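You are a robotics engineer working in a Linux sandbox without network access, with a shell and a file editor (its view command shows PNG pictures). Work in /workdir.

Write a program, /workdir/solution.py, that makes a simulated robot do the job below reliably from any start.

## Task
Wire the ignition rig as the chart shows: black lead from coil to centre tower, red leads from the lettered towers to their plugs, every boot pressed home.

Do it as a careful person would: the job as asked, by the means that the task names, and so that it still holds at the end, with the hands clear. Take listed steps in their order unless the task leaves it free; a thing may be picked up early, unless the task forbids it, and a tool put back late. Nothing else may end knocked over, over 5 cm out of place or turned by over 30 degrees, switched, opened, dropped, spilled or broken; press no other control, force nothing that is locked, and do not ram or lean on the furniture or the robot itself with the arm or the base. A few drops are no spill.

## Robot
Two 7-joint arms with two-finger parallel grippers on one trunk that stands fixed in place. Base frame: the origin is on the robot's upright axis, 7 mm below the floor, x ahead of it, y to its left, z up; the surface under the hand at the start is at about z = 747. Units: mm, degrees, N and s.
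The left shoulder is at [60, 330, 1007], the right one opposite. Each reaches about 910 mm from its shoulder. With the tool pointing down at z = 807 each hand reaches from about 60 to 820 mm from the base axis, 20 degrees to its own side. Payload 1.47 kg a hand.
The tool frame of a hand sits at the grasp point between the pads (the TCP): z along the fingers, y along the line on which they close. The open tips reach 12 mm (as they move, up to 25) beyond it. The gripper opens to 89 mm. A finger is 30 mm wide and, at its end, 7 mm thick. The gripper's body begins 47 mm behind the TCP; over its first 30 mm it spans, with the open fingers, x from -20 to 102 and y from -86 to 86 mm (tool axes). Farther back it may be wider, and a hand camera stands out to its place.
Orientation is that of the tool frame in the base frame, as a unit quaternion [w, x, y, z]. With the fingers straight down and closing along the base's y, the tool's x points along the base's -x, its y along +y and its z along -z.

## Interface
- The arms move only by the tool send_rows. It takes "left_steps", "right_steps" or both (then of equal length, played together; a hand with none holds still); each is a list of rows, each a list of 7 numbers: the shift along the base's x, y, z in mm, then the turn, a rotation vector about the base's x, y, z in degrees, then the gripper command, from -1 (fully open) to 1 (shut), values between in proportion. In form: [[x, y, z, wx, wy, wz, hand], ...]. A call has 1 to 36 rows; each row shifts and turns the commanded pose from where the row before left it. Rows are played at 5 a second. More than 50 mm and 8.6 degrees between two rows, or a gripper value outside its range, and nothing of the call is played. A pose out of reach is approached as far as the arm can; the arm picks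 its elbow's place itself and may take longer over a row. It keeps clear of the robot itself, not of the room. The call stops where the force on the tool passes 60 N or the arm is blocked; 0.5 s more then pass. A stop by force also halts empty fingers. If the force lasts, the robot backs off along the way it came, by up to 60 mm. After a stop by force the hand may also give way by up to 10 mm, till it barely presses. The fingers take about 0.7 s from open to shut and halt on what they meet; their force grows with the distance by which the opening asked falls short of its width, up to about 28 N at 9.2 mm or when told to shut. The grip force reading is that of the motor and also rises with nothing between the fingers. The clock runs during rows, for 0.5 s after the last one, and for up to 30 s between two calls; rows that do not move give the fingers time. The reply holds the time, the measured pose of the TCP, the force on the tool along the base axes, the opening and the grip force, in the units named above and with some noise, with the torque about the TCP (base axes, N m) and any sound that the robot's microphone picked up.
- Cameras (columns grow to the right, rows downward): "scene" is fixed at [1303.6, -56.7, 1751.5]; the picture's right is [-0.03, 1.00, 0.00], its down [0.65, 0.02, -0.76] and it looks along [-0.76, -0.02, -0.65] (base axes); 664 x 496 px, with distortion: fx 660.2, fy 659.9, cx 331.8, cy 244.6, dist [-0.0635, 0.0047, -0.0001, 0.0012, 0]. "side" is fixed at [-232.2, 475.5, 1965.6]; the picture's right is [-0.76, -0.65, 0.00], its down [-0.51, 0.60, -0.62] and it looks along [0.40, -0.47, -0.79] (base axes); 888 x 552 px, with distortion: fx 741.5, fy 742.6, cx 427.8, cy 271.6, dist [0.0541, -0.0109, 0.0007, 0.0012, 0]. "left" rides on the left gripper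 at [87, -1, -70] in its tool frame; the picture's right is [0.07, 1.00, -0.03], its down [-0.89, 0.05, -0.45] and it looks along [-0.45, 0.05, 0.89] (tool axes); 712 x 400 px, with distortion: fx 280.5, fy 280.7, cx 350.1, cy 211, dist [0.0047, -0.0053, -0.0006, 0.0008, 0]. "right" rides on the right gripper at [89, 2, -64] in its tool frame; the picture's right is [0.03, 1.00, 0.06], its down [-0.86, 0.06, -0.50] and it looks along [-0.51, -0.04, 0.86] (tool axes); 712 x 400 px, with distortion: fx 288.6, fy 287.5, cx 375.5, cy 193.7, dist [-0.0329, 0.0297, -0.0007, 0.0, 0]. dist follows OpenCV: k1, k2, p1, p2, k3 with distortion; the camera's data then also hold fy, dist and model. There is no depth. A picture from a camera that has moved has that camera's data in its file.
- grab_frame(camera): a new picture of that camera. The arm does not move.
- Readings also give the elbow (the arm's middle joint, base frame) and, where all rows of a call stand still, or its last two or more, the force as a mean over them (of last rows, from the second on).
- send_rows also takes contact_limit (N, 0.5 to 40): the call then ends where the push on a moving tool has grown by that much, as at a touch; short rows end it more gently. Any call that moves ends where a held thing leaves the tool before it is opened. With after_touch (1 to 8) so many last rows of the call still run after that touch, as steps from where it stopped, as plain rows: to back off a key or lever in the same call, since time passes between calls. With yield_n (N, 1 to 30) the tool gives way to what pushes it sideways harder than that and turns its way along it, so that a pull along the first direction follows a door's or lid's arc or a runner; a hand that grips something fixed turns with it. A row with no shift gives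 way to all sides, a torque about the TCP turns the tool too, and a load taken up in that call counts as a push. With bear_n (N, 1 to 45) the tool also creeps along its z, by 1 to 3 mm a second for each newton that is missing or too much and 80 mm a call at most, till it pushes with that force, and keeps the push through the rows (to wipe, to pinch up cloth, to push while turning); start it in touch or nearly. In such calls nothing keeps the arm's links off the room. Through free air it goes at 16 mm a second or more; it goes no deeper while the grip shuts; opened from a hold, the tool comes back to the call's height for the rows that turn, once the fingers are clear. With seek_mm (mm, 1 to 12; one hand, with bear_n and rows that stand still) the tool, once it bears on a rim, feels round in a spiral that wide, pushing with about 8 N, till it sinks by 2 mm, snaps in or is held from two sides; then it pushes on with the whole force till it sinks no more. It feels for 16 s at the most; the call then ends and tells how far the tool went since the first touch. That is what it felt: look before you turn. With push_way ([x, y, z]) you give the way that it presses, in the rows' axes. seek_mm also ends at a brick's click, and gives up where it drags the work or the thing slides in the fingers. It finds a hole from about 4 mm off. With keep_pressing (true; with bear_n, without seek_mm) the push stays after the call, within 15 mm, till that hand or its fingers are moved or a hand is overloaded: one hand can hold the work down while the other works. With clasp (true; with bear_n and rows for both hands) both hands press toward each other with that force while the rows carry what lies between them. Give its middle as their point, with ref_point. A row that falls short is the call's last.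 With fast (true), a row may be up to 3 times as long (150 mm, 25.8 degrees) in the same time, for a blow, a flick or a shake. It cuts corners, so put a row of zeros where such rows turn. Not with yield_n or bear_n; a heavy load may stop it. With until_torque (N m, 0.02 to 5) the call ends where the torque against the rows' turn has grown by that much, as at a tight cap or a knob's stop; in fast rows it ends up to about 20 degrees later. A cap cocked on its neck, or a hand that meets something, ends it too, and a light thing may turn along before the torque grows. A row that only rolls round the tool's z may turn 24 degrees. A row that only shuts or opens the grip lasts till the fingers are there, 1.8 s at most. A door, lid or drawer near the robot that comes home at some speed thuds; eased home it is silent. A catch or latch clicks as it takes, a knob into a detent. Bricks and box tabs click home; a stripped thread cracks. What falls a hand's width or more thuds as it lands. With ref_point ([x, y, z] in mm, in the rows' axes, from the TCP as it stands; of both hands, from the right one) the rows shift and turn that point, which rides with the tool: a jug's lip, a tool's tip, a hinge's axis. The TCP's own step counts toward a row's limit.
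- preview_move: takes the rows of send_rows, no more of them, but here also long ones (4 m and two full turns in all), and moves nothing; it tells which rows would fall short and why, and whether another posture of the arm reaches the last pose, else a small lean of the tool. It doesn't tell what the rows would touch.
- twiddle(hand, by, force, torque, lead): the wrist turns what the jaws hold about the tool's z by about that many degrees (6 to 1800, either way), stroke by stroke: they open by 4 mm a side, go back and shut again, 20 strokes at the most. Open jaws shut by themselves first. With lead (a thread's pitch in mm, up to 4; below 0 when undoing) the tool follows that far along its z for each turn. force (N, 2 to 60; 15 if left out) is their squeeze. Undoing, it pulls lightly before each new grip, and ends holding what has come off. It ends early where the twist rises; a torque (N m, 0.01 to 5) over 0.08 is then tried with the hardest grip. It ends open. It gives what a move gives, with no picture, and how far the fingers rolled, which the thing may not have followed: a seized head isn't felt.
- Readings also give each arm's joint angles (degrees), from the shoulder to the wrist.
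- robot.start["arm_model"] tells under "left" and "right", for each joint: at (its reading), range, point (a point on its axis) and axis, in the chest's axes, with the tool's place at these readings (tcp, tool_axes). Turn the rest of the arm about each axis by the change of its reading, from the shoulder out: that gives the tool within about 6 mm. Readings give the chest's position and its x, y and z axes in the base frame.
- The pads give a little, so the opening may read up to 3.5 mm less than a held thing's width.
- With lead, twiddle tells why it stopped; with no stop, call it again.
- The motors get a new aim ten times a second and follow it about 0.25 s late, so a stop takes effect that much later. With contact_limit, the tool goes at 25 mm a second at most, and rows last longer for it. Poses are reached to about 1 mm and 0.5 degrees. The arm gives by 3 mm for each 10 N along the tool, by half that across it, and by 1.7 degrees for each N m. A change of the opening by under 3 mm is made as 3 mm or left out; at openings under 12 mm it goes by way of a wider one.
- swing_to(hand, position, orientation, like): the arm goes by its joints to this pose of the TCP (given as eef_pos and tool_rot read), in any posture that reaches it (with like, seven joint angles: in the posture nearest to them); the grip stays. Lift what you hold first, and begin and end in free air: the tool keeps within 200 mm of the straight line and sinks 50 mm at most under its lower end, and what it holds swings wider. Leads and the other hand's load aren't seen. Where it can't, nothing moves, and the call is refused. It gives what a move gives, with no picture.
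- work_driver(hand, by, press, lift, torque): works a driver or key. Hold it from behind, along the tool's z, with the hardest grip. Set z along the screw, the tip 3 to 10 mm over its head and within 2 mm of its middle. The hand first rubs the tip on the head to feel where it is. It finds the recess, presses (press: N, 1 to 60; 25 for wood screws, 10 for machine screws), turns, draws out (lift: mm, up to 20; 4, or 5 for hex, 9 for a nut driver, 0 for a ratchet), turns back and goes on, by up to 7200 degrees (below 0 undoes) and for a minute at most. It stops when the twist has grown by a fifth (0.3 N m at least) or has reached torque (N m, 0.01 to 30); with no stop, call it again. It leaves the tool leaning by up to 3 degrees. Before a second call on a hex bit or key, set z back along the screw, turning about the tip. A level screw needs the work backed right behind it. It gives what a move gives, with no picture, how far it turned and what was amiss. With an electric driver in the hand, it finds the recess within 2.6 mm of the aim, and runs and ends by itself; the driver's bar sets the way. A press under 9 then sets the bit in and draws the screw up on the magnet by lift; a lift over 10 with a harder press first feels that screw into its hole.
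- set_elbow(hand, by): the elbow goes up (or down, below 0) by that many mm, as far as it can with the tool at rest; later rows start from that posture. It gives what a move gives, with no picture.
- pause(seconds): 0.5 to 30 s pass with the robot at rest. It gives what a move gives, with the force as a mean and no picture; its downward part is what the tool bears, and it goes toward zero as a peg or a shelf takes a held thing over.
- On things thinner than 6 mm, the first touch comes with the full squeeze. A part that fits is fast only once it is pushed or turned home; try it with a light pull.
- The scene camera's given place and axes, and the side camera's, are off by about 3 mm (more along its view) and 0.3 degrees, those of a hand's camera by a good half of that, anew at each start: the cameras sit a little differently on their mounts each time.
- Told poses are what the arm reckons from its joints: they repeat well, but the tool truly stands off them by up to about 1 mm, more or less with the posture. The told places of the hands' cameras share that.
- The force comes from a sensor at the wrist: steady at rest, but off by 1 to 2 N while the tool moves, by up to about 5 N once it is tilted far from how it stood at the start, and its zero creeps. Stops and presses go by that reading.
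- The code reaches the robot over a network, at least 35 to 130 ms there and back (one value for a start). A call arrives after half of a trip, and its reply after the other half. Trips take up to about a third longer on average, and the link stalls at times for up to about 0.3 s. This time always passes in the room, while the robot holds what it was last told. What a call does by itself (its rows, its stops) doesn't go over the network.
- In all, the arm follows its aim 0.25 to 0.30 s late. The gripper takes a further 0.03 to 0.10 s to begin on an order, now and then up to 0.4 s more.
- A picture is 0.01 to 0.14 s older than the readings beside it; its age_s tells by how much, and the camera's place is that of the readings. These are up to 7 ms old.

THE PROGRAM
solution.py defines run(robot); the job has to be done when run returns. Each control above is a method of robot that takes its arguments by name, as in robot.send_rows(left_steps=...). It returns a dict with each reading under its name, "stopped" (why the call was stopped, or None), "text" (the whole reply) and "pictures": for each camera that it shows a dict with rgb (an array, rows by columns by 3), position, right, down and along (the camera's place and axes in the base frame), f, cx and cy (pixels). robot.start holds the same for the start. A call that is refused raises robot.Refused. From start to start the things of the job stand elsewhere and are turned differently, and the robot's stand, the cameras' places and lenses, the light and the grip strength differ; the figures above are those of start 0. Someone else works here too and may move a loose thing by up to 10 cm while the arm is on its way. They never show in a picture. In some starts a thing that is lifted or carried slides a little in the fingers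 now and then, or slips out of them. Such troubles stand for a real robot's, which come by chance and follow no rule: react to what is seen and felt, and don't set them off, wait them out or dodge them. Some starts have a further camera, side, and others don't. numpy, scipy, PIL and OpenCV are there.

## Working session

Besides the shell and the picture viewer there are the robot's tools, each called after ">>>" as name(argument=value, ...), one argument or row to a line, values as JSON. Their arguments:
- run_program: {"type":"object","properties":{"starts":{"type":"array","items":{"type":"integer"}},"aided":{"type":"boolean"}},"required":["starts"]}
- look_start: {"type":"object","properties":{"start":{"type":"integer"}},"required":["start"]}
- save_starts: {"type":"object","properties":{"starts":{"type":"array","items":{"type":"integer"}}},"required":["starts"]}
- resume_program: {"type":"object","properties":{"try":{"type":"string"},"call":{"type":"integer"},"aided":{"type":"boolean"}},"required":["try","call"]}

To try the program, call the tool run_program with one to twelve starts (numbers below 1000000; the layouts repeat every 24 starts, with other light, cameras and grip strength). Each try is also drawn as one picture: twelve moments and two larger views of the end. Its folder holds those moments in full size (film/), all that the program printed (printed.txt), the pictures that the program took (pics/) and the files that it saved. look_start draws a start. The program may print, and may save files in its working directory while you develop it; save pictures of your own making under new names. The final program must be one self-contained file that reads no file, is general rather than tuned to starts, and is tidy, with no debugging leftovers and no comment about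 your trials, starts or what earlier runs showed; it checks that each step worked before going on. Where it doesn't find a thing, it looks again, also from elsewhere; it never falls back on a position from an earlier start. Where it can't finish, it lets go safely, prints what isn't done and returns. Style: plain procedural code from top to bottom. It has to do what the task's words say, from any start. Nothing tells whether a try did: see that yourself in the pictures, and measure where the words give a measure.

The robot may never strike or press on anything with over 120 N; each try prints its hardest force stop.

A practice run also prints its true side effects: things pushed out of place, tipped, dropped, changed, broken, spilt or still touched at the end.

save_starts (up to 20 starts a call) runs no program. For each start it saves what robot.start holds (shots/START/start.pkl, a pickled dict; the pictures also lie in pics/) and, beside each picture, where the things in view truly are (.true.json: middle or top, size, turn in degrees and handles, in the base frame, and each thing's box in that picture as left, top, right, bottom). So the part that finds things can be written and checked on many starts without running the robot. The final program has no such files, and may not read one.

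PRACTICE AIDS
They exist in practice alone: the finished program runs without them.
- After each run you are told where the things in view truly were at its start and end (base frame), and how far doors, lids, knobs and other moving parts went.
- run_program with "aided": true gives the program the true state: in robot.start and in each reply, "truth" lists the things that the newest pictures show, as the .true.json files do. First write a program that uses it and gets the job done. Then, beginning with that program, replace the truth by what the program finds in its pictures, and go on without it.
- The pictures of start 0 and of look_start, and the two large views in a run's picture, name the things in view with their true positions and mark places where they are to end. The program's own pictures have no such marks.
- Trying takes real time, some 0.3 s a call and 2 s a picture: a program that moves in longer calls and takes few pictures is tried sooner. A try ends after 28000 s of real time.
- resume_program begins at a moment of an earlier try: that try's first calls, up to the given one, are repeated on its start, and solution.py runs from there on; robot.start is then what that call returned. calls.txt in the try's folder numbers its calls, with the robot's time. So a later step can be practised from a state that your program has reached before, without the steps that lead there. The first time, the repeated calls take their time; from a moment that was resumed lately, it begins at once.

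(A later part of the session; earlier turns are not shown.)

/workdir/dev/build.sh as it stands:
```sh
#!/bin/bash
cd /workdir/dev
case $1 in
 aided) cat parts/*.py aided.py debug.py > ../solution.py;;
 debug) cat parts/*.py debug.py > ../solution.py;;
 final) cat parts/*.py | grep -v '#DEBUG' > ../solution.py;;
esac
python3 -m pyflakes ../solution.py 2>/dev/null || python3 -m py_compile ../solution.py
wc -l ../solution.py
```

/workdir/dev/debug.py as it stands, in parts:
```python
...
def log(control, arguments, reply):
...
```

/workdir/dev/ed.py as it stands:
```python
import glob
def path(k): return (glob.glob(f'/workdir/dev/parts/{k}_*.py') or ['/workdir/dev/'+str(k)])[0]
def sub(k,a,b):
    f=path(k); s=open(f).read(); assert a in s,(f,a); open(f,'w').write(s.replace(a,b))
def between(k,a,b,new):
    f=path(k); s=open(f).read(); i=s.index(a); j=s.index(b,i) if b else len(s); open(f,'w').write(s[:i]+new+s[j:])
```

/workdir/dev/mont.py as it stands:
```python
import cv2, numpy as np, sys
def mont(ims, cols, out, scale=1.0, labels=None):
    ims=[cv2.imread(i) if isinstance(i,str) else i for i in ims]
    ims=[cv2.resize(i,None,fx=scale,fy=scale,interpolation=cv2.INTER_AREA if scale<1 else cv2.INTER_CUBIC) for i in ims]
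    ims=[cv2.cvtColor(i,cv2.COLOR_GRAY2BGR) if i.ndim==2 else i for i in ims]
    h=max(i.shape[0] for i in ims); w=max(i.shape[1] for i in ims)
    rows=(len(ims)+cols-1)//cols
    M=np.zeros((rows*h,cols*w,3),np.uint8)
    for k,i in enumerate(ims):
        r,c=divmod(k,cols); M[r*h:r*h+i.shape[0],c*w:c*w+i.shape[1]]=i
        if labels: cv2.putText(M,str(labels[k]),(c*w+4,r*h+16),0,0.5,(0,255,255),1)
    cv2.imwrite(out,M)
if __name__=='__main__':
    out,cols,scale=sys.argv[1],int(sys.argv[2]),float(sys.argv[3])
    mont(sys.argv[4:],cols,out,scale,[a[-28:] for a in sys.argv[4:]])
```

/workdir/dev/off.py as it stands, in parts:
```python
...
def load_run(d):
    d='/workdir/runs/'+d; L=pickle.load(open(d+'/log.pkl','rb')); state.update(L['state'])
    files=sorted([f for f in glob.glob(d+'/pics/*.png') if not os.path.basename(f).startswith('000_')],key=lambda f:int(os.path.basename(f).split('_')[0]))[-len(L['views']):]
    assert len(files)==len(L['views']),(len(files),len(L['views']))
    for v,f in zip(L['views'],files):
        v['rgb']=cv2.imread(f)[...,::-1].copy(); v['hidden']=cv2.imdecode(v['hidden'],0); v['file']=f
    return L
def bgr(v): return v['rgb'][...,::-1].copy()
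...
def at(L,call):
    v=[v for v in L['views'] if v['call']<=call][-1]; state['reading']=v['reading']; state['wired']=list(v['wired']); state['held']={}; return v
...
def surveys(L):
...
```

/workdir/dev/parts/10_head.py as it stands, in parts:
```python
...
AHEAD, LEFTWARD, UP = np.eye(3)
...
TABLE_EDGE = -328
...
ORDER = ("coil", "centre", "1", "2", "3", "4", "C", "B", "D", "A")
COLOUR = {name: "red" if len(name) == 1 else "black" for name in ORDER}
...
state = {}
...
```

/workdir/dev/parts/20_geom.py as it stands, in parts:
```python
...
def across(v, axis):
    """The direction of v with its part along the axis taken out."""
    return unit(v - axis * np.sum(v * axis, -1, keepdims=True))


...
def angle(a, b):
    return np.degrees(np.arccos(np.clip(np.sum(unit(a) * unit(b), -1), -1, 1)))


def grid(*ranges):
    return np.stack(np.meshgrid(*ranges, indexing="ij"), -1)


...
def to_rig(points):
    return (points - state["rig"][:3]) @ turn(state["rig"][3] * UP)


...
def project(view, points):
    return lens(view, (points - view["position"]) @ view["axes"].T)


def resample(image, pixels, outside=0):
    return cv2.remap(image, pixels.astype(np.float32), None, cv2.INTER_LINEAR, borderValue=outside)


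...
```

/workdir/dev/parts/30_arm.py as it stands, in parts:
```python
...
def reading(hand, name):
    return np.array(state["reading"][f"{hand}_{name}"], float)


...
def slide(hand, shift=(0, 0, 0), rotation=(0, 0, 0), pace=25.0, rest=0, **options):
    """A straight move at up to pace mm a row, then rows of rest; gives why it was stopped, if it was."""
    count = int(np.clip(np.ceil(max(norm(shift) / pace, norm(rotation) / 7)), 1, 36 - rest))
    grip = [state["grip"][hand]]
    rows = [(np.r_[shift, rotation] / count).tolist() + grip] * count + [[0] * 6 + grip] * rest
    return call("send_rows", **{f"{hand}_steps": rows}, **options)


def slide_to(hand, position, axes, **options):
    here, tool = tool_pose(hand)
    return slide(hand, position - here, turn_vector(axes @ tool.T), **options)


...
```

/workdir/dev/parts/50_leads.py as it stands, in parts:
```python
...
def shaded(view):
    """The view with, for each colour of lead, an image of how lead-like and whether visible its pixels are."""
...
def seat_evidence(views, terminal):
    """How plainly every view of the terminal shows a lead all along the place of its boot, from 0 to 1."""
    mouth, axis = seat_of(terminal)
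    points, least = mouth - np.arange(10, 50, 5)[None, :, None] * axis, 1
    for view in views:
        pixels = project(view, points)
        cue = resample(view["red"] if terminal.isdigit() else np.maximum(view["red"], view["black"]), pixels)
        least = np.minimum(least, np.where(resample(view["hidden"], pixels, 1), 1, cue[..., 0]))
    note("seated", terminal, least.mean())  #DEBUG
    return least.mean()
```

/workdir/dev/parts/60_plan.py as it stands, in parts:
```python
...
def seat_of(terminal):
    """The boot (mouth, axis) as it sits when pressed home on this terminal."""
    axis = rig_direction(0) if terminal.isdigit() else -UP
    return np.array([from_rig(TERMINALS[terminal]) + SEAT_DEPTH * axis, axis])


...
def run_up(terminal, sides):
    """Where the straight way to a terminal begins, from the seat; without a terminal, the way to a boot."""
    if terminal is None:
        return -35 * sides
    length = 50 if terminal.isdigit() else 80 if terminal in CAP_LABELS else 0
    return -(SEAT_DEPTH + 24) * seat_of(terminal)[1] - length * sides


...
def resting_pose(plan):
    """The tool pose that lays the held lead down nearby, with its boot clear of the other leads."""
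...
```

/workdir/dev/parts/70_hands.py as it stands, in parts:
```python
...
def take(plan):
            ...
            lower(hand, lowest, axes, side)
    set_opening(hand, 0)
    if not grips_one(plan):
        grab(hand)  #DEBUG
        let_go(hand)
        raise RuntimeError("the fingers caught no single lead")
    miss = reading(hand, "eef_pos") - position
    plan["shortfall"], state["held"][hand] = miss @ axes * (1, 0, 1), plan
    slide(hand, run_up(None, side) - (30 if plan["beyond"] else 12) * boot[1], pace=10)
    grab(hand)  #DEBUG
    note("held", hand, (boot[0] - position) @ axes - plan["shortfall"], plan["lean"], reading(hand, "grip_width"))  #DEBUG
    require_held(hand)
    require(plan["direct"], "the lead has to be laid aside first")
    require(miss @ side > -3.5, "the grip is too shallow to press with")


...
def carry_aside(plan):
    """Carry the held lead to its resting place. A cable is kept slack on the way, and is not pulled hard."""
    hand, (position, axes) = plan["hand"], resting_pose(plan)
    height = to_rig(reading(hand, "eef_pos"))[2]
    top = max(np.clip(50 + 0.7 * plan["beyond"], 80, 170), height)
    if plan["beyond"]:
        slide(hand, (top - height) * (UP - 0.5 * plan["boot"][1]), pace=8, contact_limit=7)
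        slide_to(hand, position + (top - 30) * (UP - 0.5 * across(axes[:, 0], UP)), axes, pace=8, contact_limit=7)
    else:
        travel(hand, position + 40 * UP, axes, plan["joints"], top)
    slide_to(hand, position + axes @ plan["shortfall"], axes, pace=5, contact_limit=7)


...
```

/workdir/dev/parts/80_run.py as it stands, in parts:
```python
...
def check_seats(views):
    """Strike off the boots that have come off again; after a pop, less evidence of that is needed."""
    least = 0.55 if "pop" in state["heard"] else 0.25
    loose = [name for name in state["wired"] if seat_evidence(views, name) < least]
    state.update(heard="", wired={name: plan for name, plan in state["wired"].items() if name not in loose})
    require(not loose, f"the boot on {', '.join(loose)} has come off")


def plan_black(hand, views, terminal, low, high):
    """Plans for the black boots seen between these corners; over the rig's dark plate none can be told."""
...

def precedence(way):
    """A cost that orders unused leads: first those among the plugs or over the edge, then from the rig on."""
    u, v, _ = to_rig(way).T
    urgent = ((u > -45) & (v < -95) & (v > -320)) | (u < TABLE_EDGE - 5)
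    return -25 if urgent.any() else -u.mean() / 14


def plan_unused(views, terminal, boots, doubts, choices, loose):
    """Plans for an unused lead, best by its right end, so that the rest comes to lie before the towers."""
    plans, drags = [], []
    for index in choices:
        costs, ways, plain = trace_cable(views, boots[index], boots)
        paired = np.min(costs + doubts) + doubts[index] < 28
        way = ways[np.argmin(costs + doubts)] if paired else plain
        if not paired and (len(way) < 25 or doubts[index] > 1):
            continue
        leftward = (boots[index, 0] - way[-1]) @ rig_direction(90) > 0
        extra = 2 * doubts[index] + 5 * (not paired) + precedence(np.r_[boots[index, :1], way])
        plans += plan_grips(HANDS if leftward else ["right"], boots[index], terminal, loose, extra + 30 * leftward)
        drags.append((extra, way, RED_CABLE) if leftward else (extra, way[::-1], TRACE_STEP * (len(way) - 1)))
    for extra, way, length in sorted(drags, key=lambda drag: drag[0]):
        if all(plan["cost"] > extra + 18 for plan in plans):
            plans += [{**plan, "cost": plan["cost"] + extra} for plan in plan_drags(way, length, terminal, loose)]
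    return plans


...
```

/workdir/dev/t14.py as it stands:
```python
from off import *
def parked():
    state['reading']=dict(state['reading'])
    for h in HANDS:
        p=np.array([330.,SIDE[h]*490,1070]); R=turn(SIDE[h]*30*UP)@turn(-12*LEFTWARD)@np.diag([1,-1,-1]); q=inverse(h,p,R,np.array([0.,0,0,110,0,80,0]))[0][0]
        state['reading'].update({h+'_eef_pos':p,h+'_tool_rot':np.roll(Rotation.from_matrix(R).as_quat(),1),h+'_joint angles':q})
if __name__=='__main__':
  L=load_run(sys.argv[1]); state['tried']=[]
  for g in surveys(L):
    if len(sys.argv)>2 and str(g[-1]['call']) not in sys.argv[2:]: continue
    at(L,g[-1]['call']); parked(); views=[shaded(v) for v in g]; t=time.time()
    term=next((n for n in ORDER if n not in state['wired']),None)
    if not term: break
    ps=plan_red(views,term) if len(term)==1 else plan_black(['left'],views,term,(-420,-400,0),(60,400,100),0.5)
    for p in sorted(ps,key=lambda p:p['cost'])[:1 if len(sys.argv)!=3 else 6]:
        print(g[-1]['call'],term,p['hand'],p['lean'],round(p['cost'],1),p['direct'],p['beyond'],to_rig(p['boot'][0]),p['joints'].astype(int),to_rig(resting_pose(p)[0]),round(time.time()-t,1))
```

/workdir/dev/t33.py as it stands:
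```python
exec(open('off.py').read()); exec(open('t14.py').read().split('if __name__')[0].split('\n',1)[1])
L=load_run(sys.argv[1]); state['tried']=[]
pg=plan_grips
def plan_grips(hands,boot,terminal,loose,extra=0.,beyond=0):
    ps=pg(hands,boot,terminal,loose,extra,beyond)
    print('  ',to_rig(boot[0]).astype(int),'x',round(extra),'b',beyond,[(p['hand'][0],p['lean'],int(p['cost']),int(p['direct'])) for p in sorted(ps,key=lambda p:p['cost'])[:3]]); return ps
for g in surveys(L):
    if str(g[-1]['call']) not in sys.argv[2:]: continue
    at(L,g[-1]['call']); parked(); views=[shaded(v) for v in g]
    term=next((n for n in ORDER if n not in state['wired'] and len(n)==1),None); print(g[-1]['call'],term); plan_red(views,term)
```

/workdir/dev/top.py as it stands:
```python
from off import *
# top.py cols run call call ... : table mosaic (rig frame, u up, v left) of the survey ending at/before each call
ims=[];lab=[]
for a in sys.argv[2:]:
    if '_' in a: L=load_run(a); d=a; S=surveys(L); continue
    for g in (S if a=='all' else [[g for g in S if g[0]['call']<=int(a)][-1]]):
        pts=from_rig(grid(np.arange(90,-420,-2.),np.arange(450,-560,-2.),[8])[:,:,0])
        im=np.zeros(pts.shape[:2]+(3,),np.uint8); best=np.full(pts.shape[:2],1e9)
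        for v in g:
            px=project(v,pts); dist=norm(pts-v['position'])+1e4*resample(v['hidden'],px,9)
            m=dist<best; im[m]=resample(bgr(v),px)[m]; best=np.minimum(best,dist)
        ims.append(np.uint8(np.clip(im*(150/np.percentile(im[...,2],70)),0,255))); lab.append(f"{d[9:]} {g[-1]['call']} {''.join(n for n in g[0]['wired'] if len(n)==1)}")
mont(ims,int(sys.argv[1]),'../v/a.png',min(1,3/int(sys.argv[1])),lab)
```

```bash
cd /workdir/dev; python3 t33.py 021_start1014 181 235 342 | grep -v "x [345][0-9] b 0"; python3 top.py 3 021_start1014 181 235 289 021_start1015 385 430 021_start1024 455; cp ../v/a.png ../v/b.png; python3 - <<'E'
exec(open('/workdir/dev/off.py').read())
L=load_run('021_start1014'); S=surveys(L)[0]; ims=[]
for z in (720,750):
  for v in (S[0],S[2],S[4]):
    p=grid(np.arange(260,0,-1.),np.arange(250,-250,-1.),[z])[:,:,0]; im=resample(bgr(v),project(v,p)); im=np.uint8(np.clip(im*2.,0,255)); im[80,::4]=(0,255,255); ims.append(im)
mont(ims,3,'/workdir/v/c.png',1,['']*6)
a,b=cv2.imread('/workdir/v/b.png'),cv2.imread('/workdir/v/c.png'); cv2.imwrite('/workdir/v/a.png',np.vstack([a[:,:1500],b[:,:1500]]))
E
```

```text
181 1
   [-236 -276    8] x 17 b 0 [('r', 85, 19, 1), ('r', 70, 19, 1), ('r', 55, 22, 1)]
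   [-130 -365    8] x 11 b 0 [('r', 85, 14, 1), ('r', 70, 15, 1), ('r', 55, 17, 1)]
   [ -73 -263    8] x 11 b 0 [('r', 85, 19, 1), ('r', 70, 20, 1), ('r', 55, 23, 1)]
   [-173 -459    7] x 14 b 0 [('r', 85, 16, 1), ('r', 70, 17, 1), ('r', 55, 20, 1)]
235 2
   [-236 -276    9] x 17 b 0 [('r', 85, 19, 1), ('r', 70, 19, 1), ('r', 55, 22, 1)]
   [-180 -457    9] x 14 b 0 [('r', 85, 15, 1), ('r', 70, 16, 1), ('r', 55, 19, 1)]
   [ -73 -263    8] x 10 b 0 [('r', 85, 18, 1), ('r', 70, 18, 1), ('r', 55, 22, 1)]
   [-238   94   10] x 62 b 0 [('l', 85, 66, 1), ('r', 85, 66, 1), ('l', 70, 66, 1)]
   [-226   87   16] x 64 b 0 [('l', 85, 66, 1), ('r', 85, 66, 1), ('l', 70, 66, 1)]
342 4
   [ -74 -263   11] x 19 b 0 []
   [ -95 -199    8] x 3 b 67 [('l', 70, 25, 0), ('r', 70, 25, 0), ('r', 55, 27, 0)]
   [-108 -161    8] x 4 b 107 []
   [-119 -123    8] x 4 b 147 [('r', 70, 19, 0), ('l', 70, 19, 0), ('r', 55, 19, 0)]
   [-130  -84    8] x 5 b 187 [('l', 85, 20, 0), ('r', 85, 20, 0), ('r', 70, 20, 0)]
```

View /workdir/v/a.png

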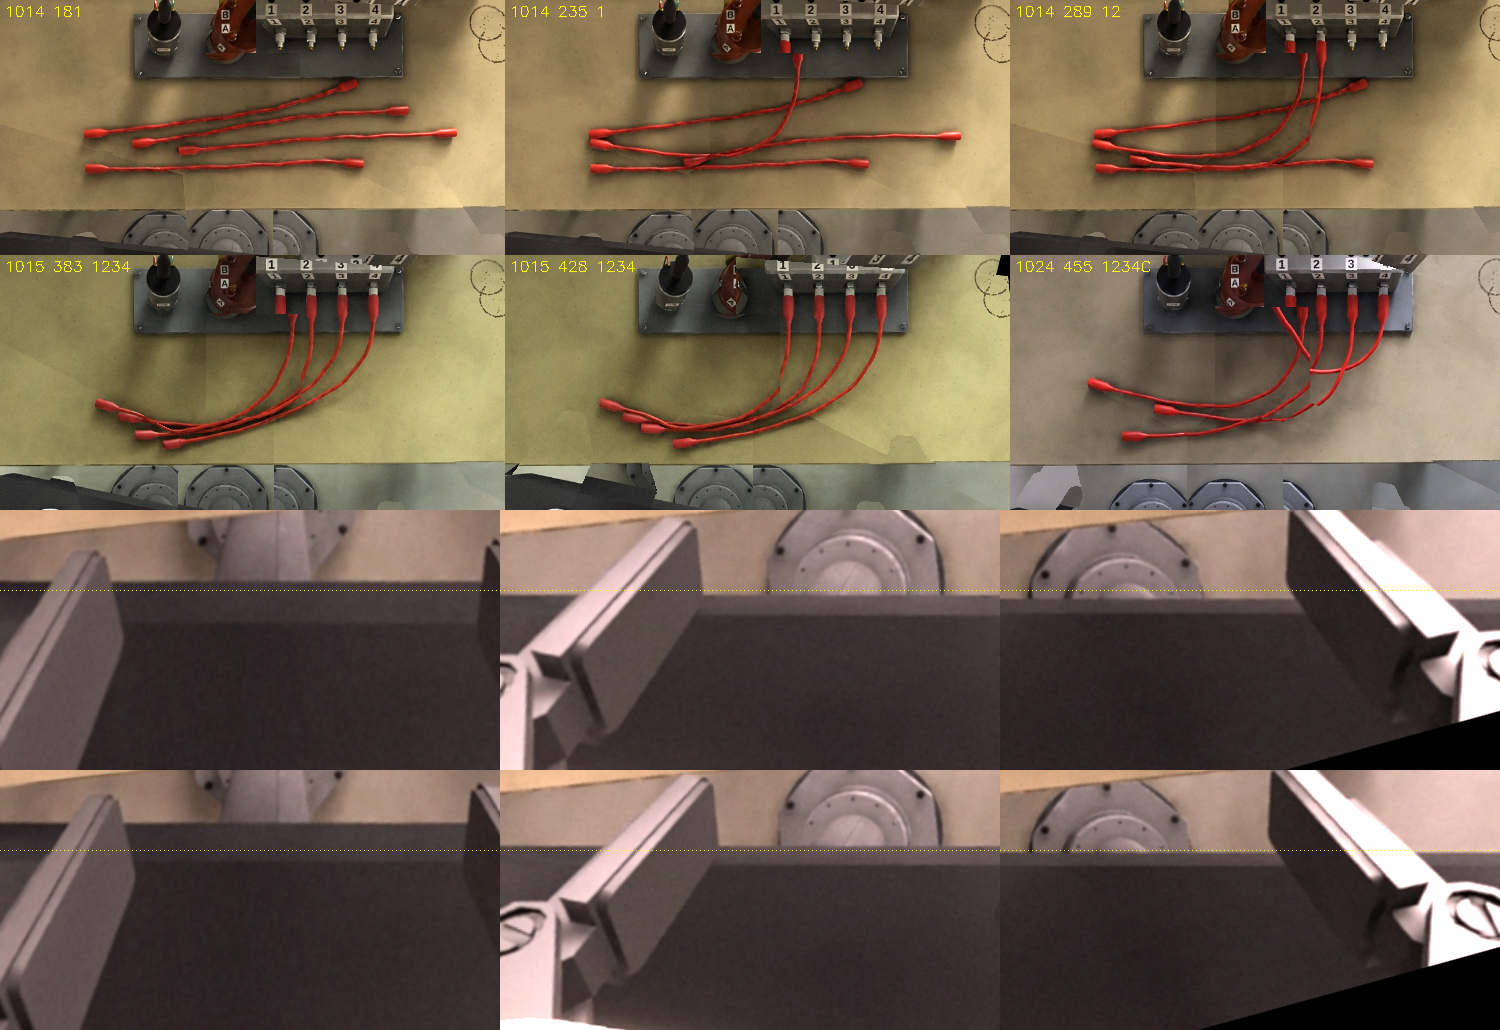

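```bash
cd /workdir/dev; python3 - <<'E'
from ed import *
between(80,'def precedence','def plan_unused','''def precedence(way):
    """A cost that orders unused leads: first those over the edge or before the plugs, then from the rig on."""
    u, v, _ = to_rig(way).T
    return -u.mean() / 14 - 35 * np.any(u < TABLE_EDGE - 5) - 15 * np.any((u > -95) & (v < -95) & (v > -320))


''')
sub(70,'''    slide(hand, run_up(None, side) - (30 if plan["beyond"] else 12) * boot[1], pace=10)
''','''    slide(hand, -6 * side if plan["beyond"] else run_up(None, side) - 12 * boot[1], pace=10)
''')
sub(70,'''        slide(hand, (top - height) * (UP - 0.5 * plan["boot"][1]), pace=8, contact_limit=7)
        slide_to(hand, position + (top - 30) * (UP - 0.5 * across(axes[:, 0], UP)), axes, pace=8, contact_limit=7)
    else:
''','''        over = position + (top - 30) * (UP - 0.5 * across(axes[:, 0], UP))
        if slide(hand, (top - height) * (UP - 0.55 * plan["boot"][1]), pace=8, contact_limit=7):
            slide(hand, -15 * UP)
            over[2] = max(reading(hand, "eef_pos")[2], position[2] + 15)
        if slide_to(hand, over, axes, pace=8, contact_limit=7):
            return
    else:
''')
E
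cat > t35.py <<'E'
exec(open('off.py').read())
def ev(views, terminal, mode):
    mouth, axis = seat_of(terminal)
    points, least = mouth - np.arange(10, 50, 5)[None, :, None] * axis, 1
    for view in views:
        pixels = project(view, points)
        r,b=(resample(view[c],pixels)[...,0] for c in('red','black'))
        cue = r if terminal.isdigit() else np.maximum(r,b) if mode==0 else r+b if mode==1 else r+(1.3*b if COLOUR[terminal]=='black' else .8*b)
        least = np.minimum(least, np.where(resample(view["hidden"], pixels, 1), 1, cue))
    return int(100*least.mean())
R={}
for d in sorted(os.path.basename(os.path.dirname(f)) for f in glob.glob('../runs/021*/log.pkl')+glob.glob('../runs/017*[024]/log.pkl')):
    L=load_run(d)
    for g in surveys(L):
        if '1021' in d and g[0]['call']>530 or '1029' in d and 400<g[0]['call']<650: continue
        at(L,g[-1]['call']); vs=[shaded(v) for v in g]; nxt=next((n for n in ORDER if n not in state['wired']),None)
        for n in state['wired']+([nxt] if nxt else [])+(['centre'] if nxt=='coil' else []):
            R.setdefault(('plug' if n.isdigit() else n,n in state['wired']),[]).append([ev(vs,n,m) for m in range(3)])
for k in sorted(R):
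    a=np.sort(R[k],0).T; print(k,len(R[k]),*[(x[:4] if k[1] else np.r_[x[len(x)//2],x[-3:]]) for x in a])
E
python3 t35.py
```

```text
('A', False) 15 [29 37 39 46] [29 45 46 48] [23 37 38 43]
('A', True) 10 [96 99 99 99] [ 96  99 100 100] [ 96  99 100 100]
('B', False) 12 [10 18 28 30] [10 18 29 30] [ 8 17 25 29]
('B', True) 36 [57 61 65 70] [60 71 72 74] [60 69 70 70]
('C', False) 11 [11 44 61 94] [11 44 63 95] [10 35 52 80]
('C', True) 48 [51 53 59 59] [66 66 69 70] [53 53 62 64]
('D', False) 11 [21 42 44 52] [28 43 50 60] [23 36 43 54]
('D', True) 25 [81 82 83 84] [82 82 83 84] [82 82 83 84]
('centre', False) 12 [ 2  6  7 12] [ 2  7  8 14] [ 3  9 10 18]
('centre', True) 121 [51 53 57 62] [61 62 62 63] [72 73 74 76]
('coil', False) 12 [1 1 1 2] [1 1 1 2] [1 2 2 2]
('coil', True) 121 [63 63 67 67] [63 63 67 67] [81 82 85 87]
('plug', False) 62 [0 3 3 3] [0 3 3 3] [0 3 3 3]
('plug', True) 340 [59 66 73 77] [59 66 73 77] [59 66 73 77]
```

```bash
cd /workdir/dev; python3 - <<'E'
from ed import *
sub(50,'view["red"] if terminal.isdigit() else np.maximum(view["red"], view["black"])','view["red"] if terminal.isdigit() else view["red"] + view["black"]')
sub(80,'least = 0.55 if','least = 0.5 if')
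sub('t14.py',"plan_black(['left'],views,term,(-420,-400,0),(60,400,100),0.5)","plan_black('left',views,term,(-380,-400,0),(60,420,100))")
sub('t14.py',"    for p in sorted(ps","    print(end='' if ps else 'none\\n')\n    for p in sorted(ps")
sub('t14.py',"p['joints'].astype(int),to_rig(resting_pose(p)[0]),round(time.time()-t,1))","int(angle(p['side'],-UP)),round(time.time()-t))")
E
export OMP_NUM_THREADS=1; (python3 t14.py 021_start1021 162 380 446 466 486 506 526 570; python3 t14.py 021_start1014 181 411; python3 t14.py 021_start1010 221;python3 t14.py 021_start1024 272 ) > /tmp/o1 & python3 t14.py 021_start1029 164 301 321 340 376 396 487 507 527 546 566 656; wait; cat /tmp/o1
```

```text
164 1 right 55 5.7 True 0 [  -0.6 -234.9   62.7] 19 12
301 4 right 70 32.4 True 0 [-301.  -414.9    8.2] 15 7
321 4 right 55 33.3 True 0 [-300.8 -414.8    7.6] 7 7
340 4 right 70 31.7 True 0 [-301.1 -413.9    8. ] 15 7
376 4 right 70 23.8 True 0 [-205.5 -380.9    8.3] 1 7
396 4 right 70 22.9 True 0 [-205.2 -380.5    8.9] 1 7
487 4 right 70 23.8 True 0 [-205.5 -381.1    8.4] 2 6
507 4 right 70 22.5 True 0 [-205.4 -380.8    8.4] 1 6
527 4 right 70 23.6 True 0 [-205.4 -380.5    8.2] 0 7
546 4 right 70 24.5 True 0 [-205.3 -381.6    8. ] 3 7
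566 4 right 70 22.9 True 0 [-205.4 -380.3    8.8] 0 6
656 4 right 70 23.4 True 0 [-205.3 -381.3    8. ] 1 6
162 1 right 70 -12.3 True 0 [-366.1 -223.1   -3.3] 30 11
380 3 right 85 3.4 True 0 [ -71.5 -350.5    8.3] 7 8
446 4 right 70 25.9 True 0 [-228.6 -434.9    7.1] 0 7
466 4 right 70 24.8 True 0 [-228.5 -434.9    7.4] 0 7
486 4 right 70 25.7 True 0 [-228.4 -434.6    7. ] 0 7
506 4 right 70 25.7 True 0 [-228.5 -434.9    7.4] 0 7
526 4 right 70 24.9 True 0 [-228.7 -435.1    7.1] 0 7
570 1 right 85 14.2 True 0 [-135.8 -293.9    8.5] 9 8
181 1 right 85 4.6 True 0 [ -73.5 -263.3    8.1] 7 12
411 4 right 85 12.4 True 0 [ -40.8 -174.1   70.8] 35 6
221 2 right 85 21.8 True 0 [-219.5 -429.     7.9] 1 10
221 2 right 70 22.7 True 0 [-219.5 -429.     7.9] 1 10
221 2 right 85 24.5 True 0 [-268.1 -360.2    8.1] 0 10
221 2 right 70 24.5 True 0 [-268.1 -360.2    8.1] 0 10
221 2 right 55 25.4 True 0 [-219.5 -429.     7.9] 1 10
221 2 right 70 26.0 True 0 [-303.7 -350.2    8.3] 0 10
272 3 right 85 22.9 True 0 [-222.4 -431.2    8.4] 0 9
272 3 right 70 23.8 True 0 [-222.4 -431.2    8.4] 0 9
272 3 right 55 26.7 True 0 [-222.4 -431.2    8.4] 0 9
272 3 right 85 27.2 True 0 [-126.9 -438.5   10.3] 5 9
272 3 right 70 28.0 True 0 [-126.9 -438.5   10.3] 5 9
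272 3 right 55 30.5 True 0 [-126.9 -438.5   10.3] 5 9
```

```bash
cd /workdir/dev; ./build.sh debug
```

```text
1458 ../solution.py
```

>>> run_program(
  starts=[2413,2421,2406,2412,2423,2400,2401,2404,2420],
  aided=true,
)

```text
start 2413: the program ran to its end; ended at 998 s after 641 calls; force stops 0; side effects: none; picture: runs/022_start2413/film.png
truly, at the start (base frame, mm): black ignition lead middle [494.0, 128.0, 751.0]; black lead boot middle [502.0, 280.0, 755.0], turned -7.0 degrees; black lead boot middle [472.0, -20.0, 755.0], turned -15.0 degrees; red ignition lead middle [317.0, -98.0, 750.0]; red lead boot middle [328.0, 157.0, 755.0], turned 3.0 degrees; red lead boot middle [302.0, -354.0, 755.0], turned -2.0 degrees; red ignition lead middle [363.0, 57.0, 754.0]; red lead boot middle [412.0, 292.0, 756.0], turned -153.0 degrees; red lead boot middle [209.0, -138.0, 744.0], turned -55.0 degrees; red ignition lead middle [369.0, -53.0, 750.0]; red lead boot middle [401.0, 203.0, 755.0], turned -8.0 degrees; red lead boot middle [335.0, -308.0, 755.0], turned -7.0 degrees; red ignition lead middle [475.0, -43.0, 753.0]; red lead boot middle [583.0, 180.0, 763.0], turned 138.0 degrees; red lead boot middle [464.0, -293.0, 755.0], turned 9.0 degrees; wiring chart middle [749.0, -341.0, 888.0], turned -109.0 degrees
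truly, at the end (base frame, mm): black ignition lead middle [600.0, 80.0, 966.0]; black lead boot middle [599.0, 145.0, 883.0], turned -45.0 degrees; black lead boot middle [584.0, 20.0, 892.0], turned -90.0 degrees; red ignition lead middle [484.0, -121.0, 895.0]; red lead boot middle [603.0, -8.0, 880.0], turned 78.0 degrees; red lead boot middle [511.0, -262.0, 797.0], turned 73.0 degrees; red ignition lead middle [452.0, -79.0, 857.0]; red lead boot middle [556.0, -1.0, 879.0], turned -49.0 degrees; red lead boot middle [525.0, -154.0, 796.0], turned 83.0 degrees; red ignition lead middle [503.0, -68.0, 867.0]; red lead boot middle [611.0, 42.0, 879.0], turned -15.0 degrees; red lead boot middle [518.0, -208.0, 796.0], turned 82.0 degrees; red ignition lead middle [462.0, -24.0, 895.0]; red lead boot middle [562.0, 48.0, 879.0], turned -84.0 degrees; red lead boot middle [531.0, -99.0, 796.0], turned 83.0 degrees

start 2421: the program ran to its end; ended at 918 s after 668 calls; force stops 0; side effects: none; picture: runs/022_start2421/film.png
truly, at the start (base frame, mm): black ignition lead middle [483.0, 103.0, 743.0]; black lead boot middle [494.0, 244.0, 746.0], turned 2.0 degrees; black lead boot middle [476.0, -42.0, 746.0], turned 1.0 degrees; red ignition lead middle [248.0, -98.0, 742.0]; red lead boot middle [267.0, 156.0, 746.0], turned -5.0 degrees; red lead boot middle [224.0, -352.0, 746.0], turned -5.0 degrees; red ignition lead middle [381.0, 85.0, 742.0]; red lead boot middle [351.0, 335.0, 746.0], turned 15.0 degrees; red lead boot middle [371.0, -169.0, 746.0], turned -2.0 degrees; red ignition lead middle [468.0, 32.0, 753.0]; red lead boot middle [467.0, 283.0, 746.0], turned -10.0 degrees; red lead boot middle [523.0, -207.0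, 799.0], turned 60.0 degrees; red ignition lead middle [398.0, -84.0, 742.0]; red lead boot middle [403.0, 170.0, 746.0], turned -1.0 degrees; red lead boot middle [389.0, -339.0, 746.0], turned 0.0 degrees; wiring chart middle [784.0, -244.0, 870.0], turned -82.0 degrees
truly, at the end (base frame, mm): black ignition lead middle [564.0, 72.0, 948.0]; black lead boot middle [566.0, 140.0, 871.0], turned -53.0 degrees; black lead boot middle [556.0, 15.0, 878.0], turned -146.0 degrees; red ignition lead middle [467.0, -131.0, 882.0]; red lead boot middle [578.0, -12.0, 867.0], turned 79.0 degrees; red lead boot middle [501.0, -271.0, 788.0], turned 82.0 degrees; red ignition lead middle [480.0, -80.0, 872.0]; red lead boot middle [582.0, 38.0, 867.0], turned 1.0 degrees; red lead boot middle [505.0, -216.0, 788.0], turned 86.0 degrees; red ignition lead middle [444.0, -35.0, 890.0]; red lead boot middle [533.0, 42.0, 867.0], turned -8.0 degrees; red lead boot middle [514.0, -107.0, 788.0], turned 87.0 degrees; red ignition lead middle [437.0, -83.0, 885.0]; red lead boot middle [529.0, -8.0, 867.0], turned 0.0 degrees; red lead boot middle [510.0, -162.0, 788.0], turned 88.0 degrees

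start 2406: the program ran to its end; ended at 891 s after 638 calls; force stops 0; side effects: none; picture: runs/022_start2406/film.png
truly, at the start (base frame, mm): black ignition lead middle [447.0, 3.0, 742.0]; black lead boot middle [478.0, 150.0, 741.0], turned -12.0 degrees; black lead boot middle [401.0, -139.0, 742.0], turned 169.0 degrees; red ignition lead middle [349.0, 8.0, 737.0]; red lead boot middle [317.0, 262.0, 741.0], turned 5.0 degrees; red lead boot middle [383.0, -244.0, 741.0], turned 3.0 degrees; red ignition lead middle [450.0, 25.0, 737.0]; red lead boot middle [387.0, 272.0, 741.0], turned 12.0 degrees; red lead boot middle [533.0, -216.0, 741.0], turned 25.0 degrees; red ignition lead middle [418.0, -168.0, 737.0]; red lead boot middle [373.0, 84.0, 741.0], turned 10.0 degrees; red lead boot middle [459.0, -420.0, 741.0], turned 10.0 degrees; red ignition lead middle [442.0, -71.0, 737.0]; red lead boot middle [379.0, 176.0, 741.0], turned 14.0 degrees; red lead boot middle [494.0, -321.0, 741.0], turned 9.0 degrees
truly, at the end (base frame, mm): black ignition lead middle [591.0, 94.0, 947.0]; black lead boot middle [576.0, 156.0, 867.0], turned 4.0 degrees; black lead boot middle [590.0, 32.0, 874.0], turned -139.0 degrees; red ignition lead middle [524.0, -128.0, 881.0]; red lead boot middle [614.0, 9.0, 863.0], turned 93.0 degrees; red lead boot middle [586.0, -258.0, 784.0], turned 83.0 degrees; red ignition lead middle [490.0, -85.0, 882.0]; red lead boot middle [567.0, 5.0, 863.0], turned 11.0 degrees; red lead boot middle [575.0, -150.0, 783.0], turned 98.0 degrees; red ignition lead middle [529.0, -74.0, 867.0]; red lead boot middle [611.0, 60.0, 863.0], turned 48.0 degrees; red lead boot middle [580.0, -204.0, 783.0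], turned -87.0 degrees; red ignition lead middle [487.0, -39.0, 885.0]; red lead boot middle [562.0, 55.0, 863.0], turned -18.0 degrees; red lead boot middle [569.0, -95.0, 783.0], turned 98.0 degrees

start 2412: the simulator could not run this start; take another

start 2423: the simulator could not run this start; take another

start 2400: the program ran to its end; ended at 868 s after 594 calls; force stops 0; side effects: none; picture: runs/022_start2400/film.png
truly, at the start (base frame, mm): black ignition lead middle [420.0, 20.0, 752.0]; black lead boot middle [430.0, 169.0, 755.0], turned -2.0 degrees; black lead boot middle [396.0, -127.0, 755.0], turned -2.0 degrees; red ignition lead middle [249.0, -88.0, 751.0]; red lead boot middle [221.0, 161.0, 755.0], turned 11.0 degrees; red lead boot middle [205.0, -335.0, 755.0], turned -19.0 degrees; red ignition lead middle [319.0, -3.0, 752.0]; red lead boot middle [388.0, 234.0, 755.0], turned -3.0 degrees; red lead boot middle [271.0, -245.0, 756.0], turned -24.0 degrees; red ignition lead middle [325.0, -173.0, 754.0]; red lead boot middle [222.0, 60.0, 757.0], turned 20.0 degrees; red lead boot middle [382.0, -420.0, 755.0], turned 5.0 degrees; red ignition lead middle [463.0, 31.0, 751.0]; red lead boot middle [471.0, 285.0, 755.0], turned 9.0 degrees; red lead boot middle [426.0, -221.0, 755.0], turned -19.0 degrees; wiring chart middle [709.0, -256.0, 880.0], turned -92.0 degrees
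truly, at the end (base frame, mm): black ignition lead middle [551.0, 8.0, 962.0]; black lead boot middle [541.0, 75.0, 882.0], turned -49.0 degrees; black lead boot middle [535.0, -50.0, 890.0], turned -110.0 degrees; red ignition lead middle [443.0, -180.0, 865.0]; red lead boot middle [557.0, -76.0, 878.0], turned 82.0 degrees; red lead boot middle [484.0, -336.0, 797.0], turned 84.0 degrees; red ignition lead middle [461.0, -148.0, 859.0]; red lead boot middle [560.0, -26.0, 878.0], turned -12.0 degrees; red lead boot middle [487.0, -282.0, 797.0], turned 86.0 degrees; red ignition lead middle [424.0, -161.0, 914.0]; red lead boot middle [508.0, -73.0, 878.0], turned 1.0 degrees; red lead boot middle [490.0, -228.0, 798.0], turned 81.0 degrees; red ignition lead middle [416.0, -102.0, 886.0]; red lead boot middle [511.0, -23.0, 878.0], turned -20.0 degrees; red lead boot middle [493.0, -172.0, 797.0], turned 88.0 degrees

start 2401: the program ran to its end; ended at 792 s after 536 calls; force stops 0; side effects: none; picture: runs/022_start2401/film.png
truly, at the start (base frame, mm): black ignition lead middle [589.0, 102.0, 759.0]; black lead boot middle [664.0, 234.0, 760.0], turned -38.0 degrees; black lead boot middle [499.0, -20.0, 759.0], turned -38.0 degrees; red ignition lead middle [323.0, -35.0, 754.0]; red lead boot middle [400.0, 207.0, 759.0], turned -23.0 degrees; red lead boot middle [306.0, -288.0, 759.0], turned 7.0 degrees; red ignition lead middle [373.0, 25.0, 757.0]; red lead boot middle [398.0, 276.0, 759.0], turned -35.0 degrees; red lead boot middle [359.0, -232.0, 759.0], turned -4.0 degrees; red ignition lead middle [553.0, -156.0, 761.0]; red lead boot middle [515.0, 90.0, 760.0], turned 12.0 degrees; red lead boot middle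 [482.0, -390.0, 760.0], turned -50.0 degrees; red ignition lead middle [455.0, 0.0, 754.0]; red lead boot middle [498.0, 253.0, 759.0], turned -10.0 degrees; red lead boot middle [407.0, -253.0, 759.0], turned -10.0 degrees
truly, at the end (base frame, mm): black ignition lead middle [671.0, 62.0, 970.0]; black lead boot middle [676.0, 125.0, 887.0], turned -69.0 degrees; black lead boot middle [647.0, 2.0, 895.0], turned -87.0 degrees; red ignition lead middle [528.0, -119.0, 883.0]; red lead boot middle [664.0, -27.0, 883.0], turned 80.0 degrees; red lead boot middle [544.0, -270.0, 800.0], turned 76.0 degrees; red ignition lead middle [563.0, -76.0, 895.0]; red lead boot middle [675.0, 21.0, 883.0], turned -16.0 degrees; red lead boot middle [556.0, -217.0, 800.0], turned 73.0 degrees; red ignition lead middle [522.0, -31.0, 902.0]; red lead boot middle [628.0, 33.0, 883.0], turned -31.0 degrees; red lead boot middle [582.0, -110.0, 800.0], turned 76.0 degrees; red ignition lead middle [514.0, -77.0, 899.0]; red lead boot middle [617.0, -15.0, 883.0], turned 12.0 degrees; red lead boot middle [569.0, -164.0, 800.0], turned 80.0 degrees

start 2404: the program ran to its end; ended at 917 s after 599 calls; force stops 0; side effects: none; picture: runs/022_start2404/film.png
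truly, at the start (base frame, mm): black ignition lead middle [605.0, 153.0, 755.0]; black lead boot middle [596.0, 297.0, 759.0], turned -11.0 degrees; black lead boot middle [604.0, 7.0, 759.0], turned -15.0 degrees; red ignition lead middle [360.0, -108.0, 754.0]; red lead boot middle [420.0, 142.0, 759.0], turned -17.0 degrees; red lead boot middle [335.0, -362.0, 759.0], turned 4.0 degrees; red ignition lead middle [465.0, 46.0, 759.0]; red lead boot middle [416.0, 292.0, 759.0], turned 13.0 degrees; red lead boot middle [410.0, -190.0, 760.0], turned -44.0 degrees; red ignition lead middle [476.0, -94.0, 755.0]; red lead boot middle [545.0, 153.0, 760.0], turned -35.0 degrees; red lead boot middle [428.0, -347.0, 759.0], turned -10.0 degrees; red ignition lead middle [514.0, 29.0, 754.0]; red lead boot middle [482.0, 284.0, 759.0], turned 5.0 degrees; red lead boot middle [538.0, -228.0, 759.0], turned 5.0 degrees
truly, at the end (base frame, mm): black ignition lead middle [712.0, 82.0, 971.0]; black lead boot middle [712.0, 146.0, 888.0], turned -47.0 degrees; black lead boot middle [700.0, 21.0, 897.0], turned -55.0 degrees; red ignition lead middle [599.0, -43.0, 923.0]; red lead boot middle [677.0, 50.0, 883.0], turned -6.0 degrees; red lead boot middle [647.0, -98.0, 800.0], turned 81.0 degrees; red ignition lead middle [594.0, -98.0, 860.0]; red lead boot middle [719.0, -6.0, 884.0], turned 79.0 degrees; red lead boot middle [628.0, -260.0, 800.0], turned 79.0 degrees; red ignition lead middle [605.0, -73.0, 872.0]; red lead boot middle [724.0, 44.0, 884.0], turned -2.0 degrees; red lead boot middle [635.0, -207.0, 800.0], turned 83.0 degrees; red ignition lead middle [573.0, -70.0, 894.0]; red lead boot middle [671.0, 1.0, 884.0], turned 13.0 degrees;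 red lead boot middle [641.0, -153.0, 799.0], turned 88.0 degrees

start 2420: the program ran to its end; ended at 1126 s after 769 calls; force stops 0; side effects: none; picture: runs/022_start2420/film.png
truly, at the start (base frame, mm): black ignition lead middle [601.0, -45.0, 747.0]; black lead boot middle [602.0, 102.0, 751.0], turned 7.0 degrees; black lead boot middle [602.0, -190.0, 751.0], turned 17.0 degrees; red ignition lead middle [517.0, -185.0, 748.0]; red lead boot middle [420.0, 51.0, 752.0], turned 13.0 degrees; red lead boot middle [566.0, -434.0, 751.0], turned 3.0 degrees; red ignition lead middle [453.0, -26.0, 746.0]; red lead boot middle [396.0, 225.0, 751.0], turned 12.0 degrees; red lead boot middle [504.0, -278.0, 751.0], turned 12.0 degrees; red ignition lead middle [488.0, -112.0, 750.0]; red lead boot middle [463.0, 142.0, 751.0], turned 12.0 degrees; red lead boot middle [491.0, -359.0, 751.0], turned 39.0 degrees; red ignition lead middle [539.0, -20.0, 746.0]; red lead boot middle [525.0, 234.0, 751.0], turned -3.0 degrees; red lead boot middle [622.0, -255.0, 751.0], turned 38.0 degrees
truly, at the end (base frame, mm): black ignition lead middle [697.0, 114.0, 961.0]; black lead boot middle [673.0, 172.0, 879.0], turned -37.0 degrees; black lead boot middle [697.0, 49.0, 887.0], turned -123.0 degrees; red ignition lead middle [606.0, -77.0, 888.0]; red lead boot middle [677.0, 20.0, 875.0], turned 36.0 degrees; red lead boot middle [694.0, -135.0, 791.0], turned 105.0 degrees; red ignition lead middle [645.0, -116.0, 889.0]; red lead boot middle [724.0, 28.0, 875.0], turned 95.0 degrees; red lead boot middle [715.0, -242.0, 792.0], turned 96.0 degrees; red ignition lead middle [656.0, -50.0, 899.0]; red lead boot middle [716.0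, 78.0, 875.0], turned 25.0 degrees; red lead boot middle [704.0, -189.0, 791.0], turned 104.0 degrees; red ignition lead middle [598.0, -31.0, 894.0]; red lead boot middle [667.0, 69.0, 875.0], turned -9.0 degrees; red lead boot middle [683.0, -81.0, 791.0], turned 104.0 degrees
```

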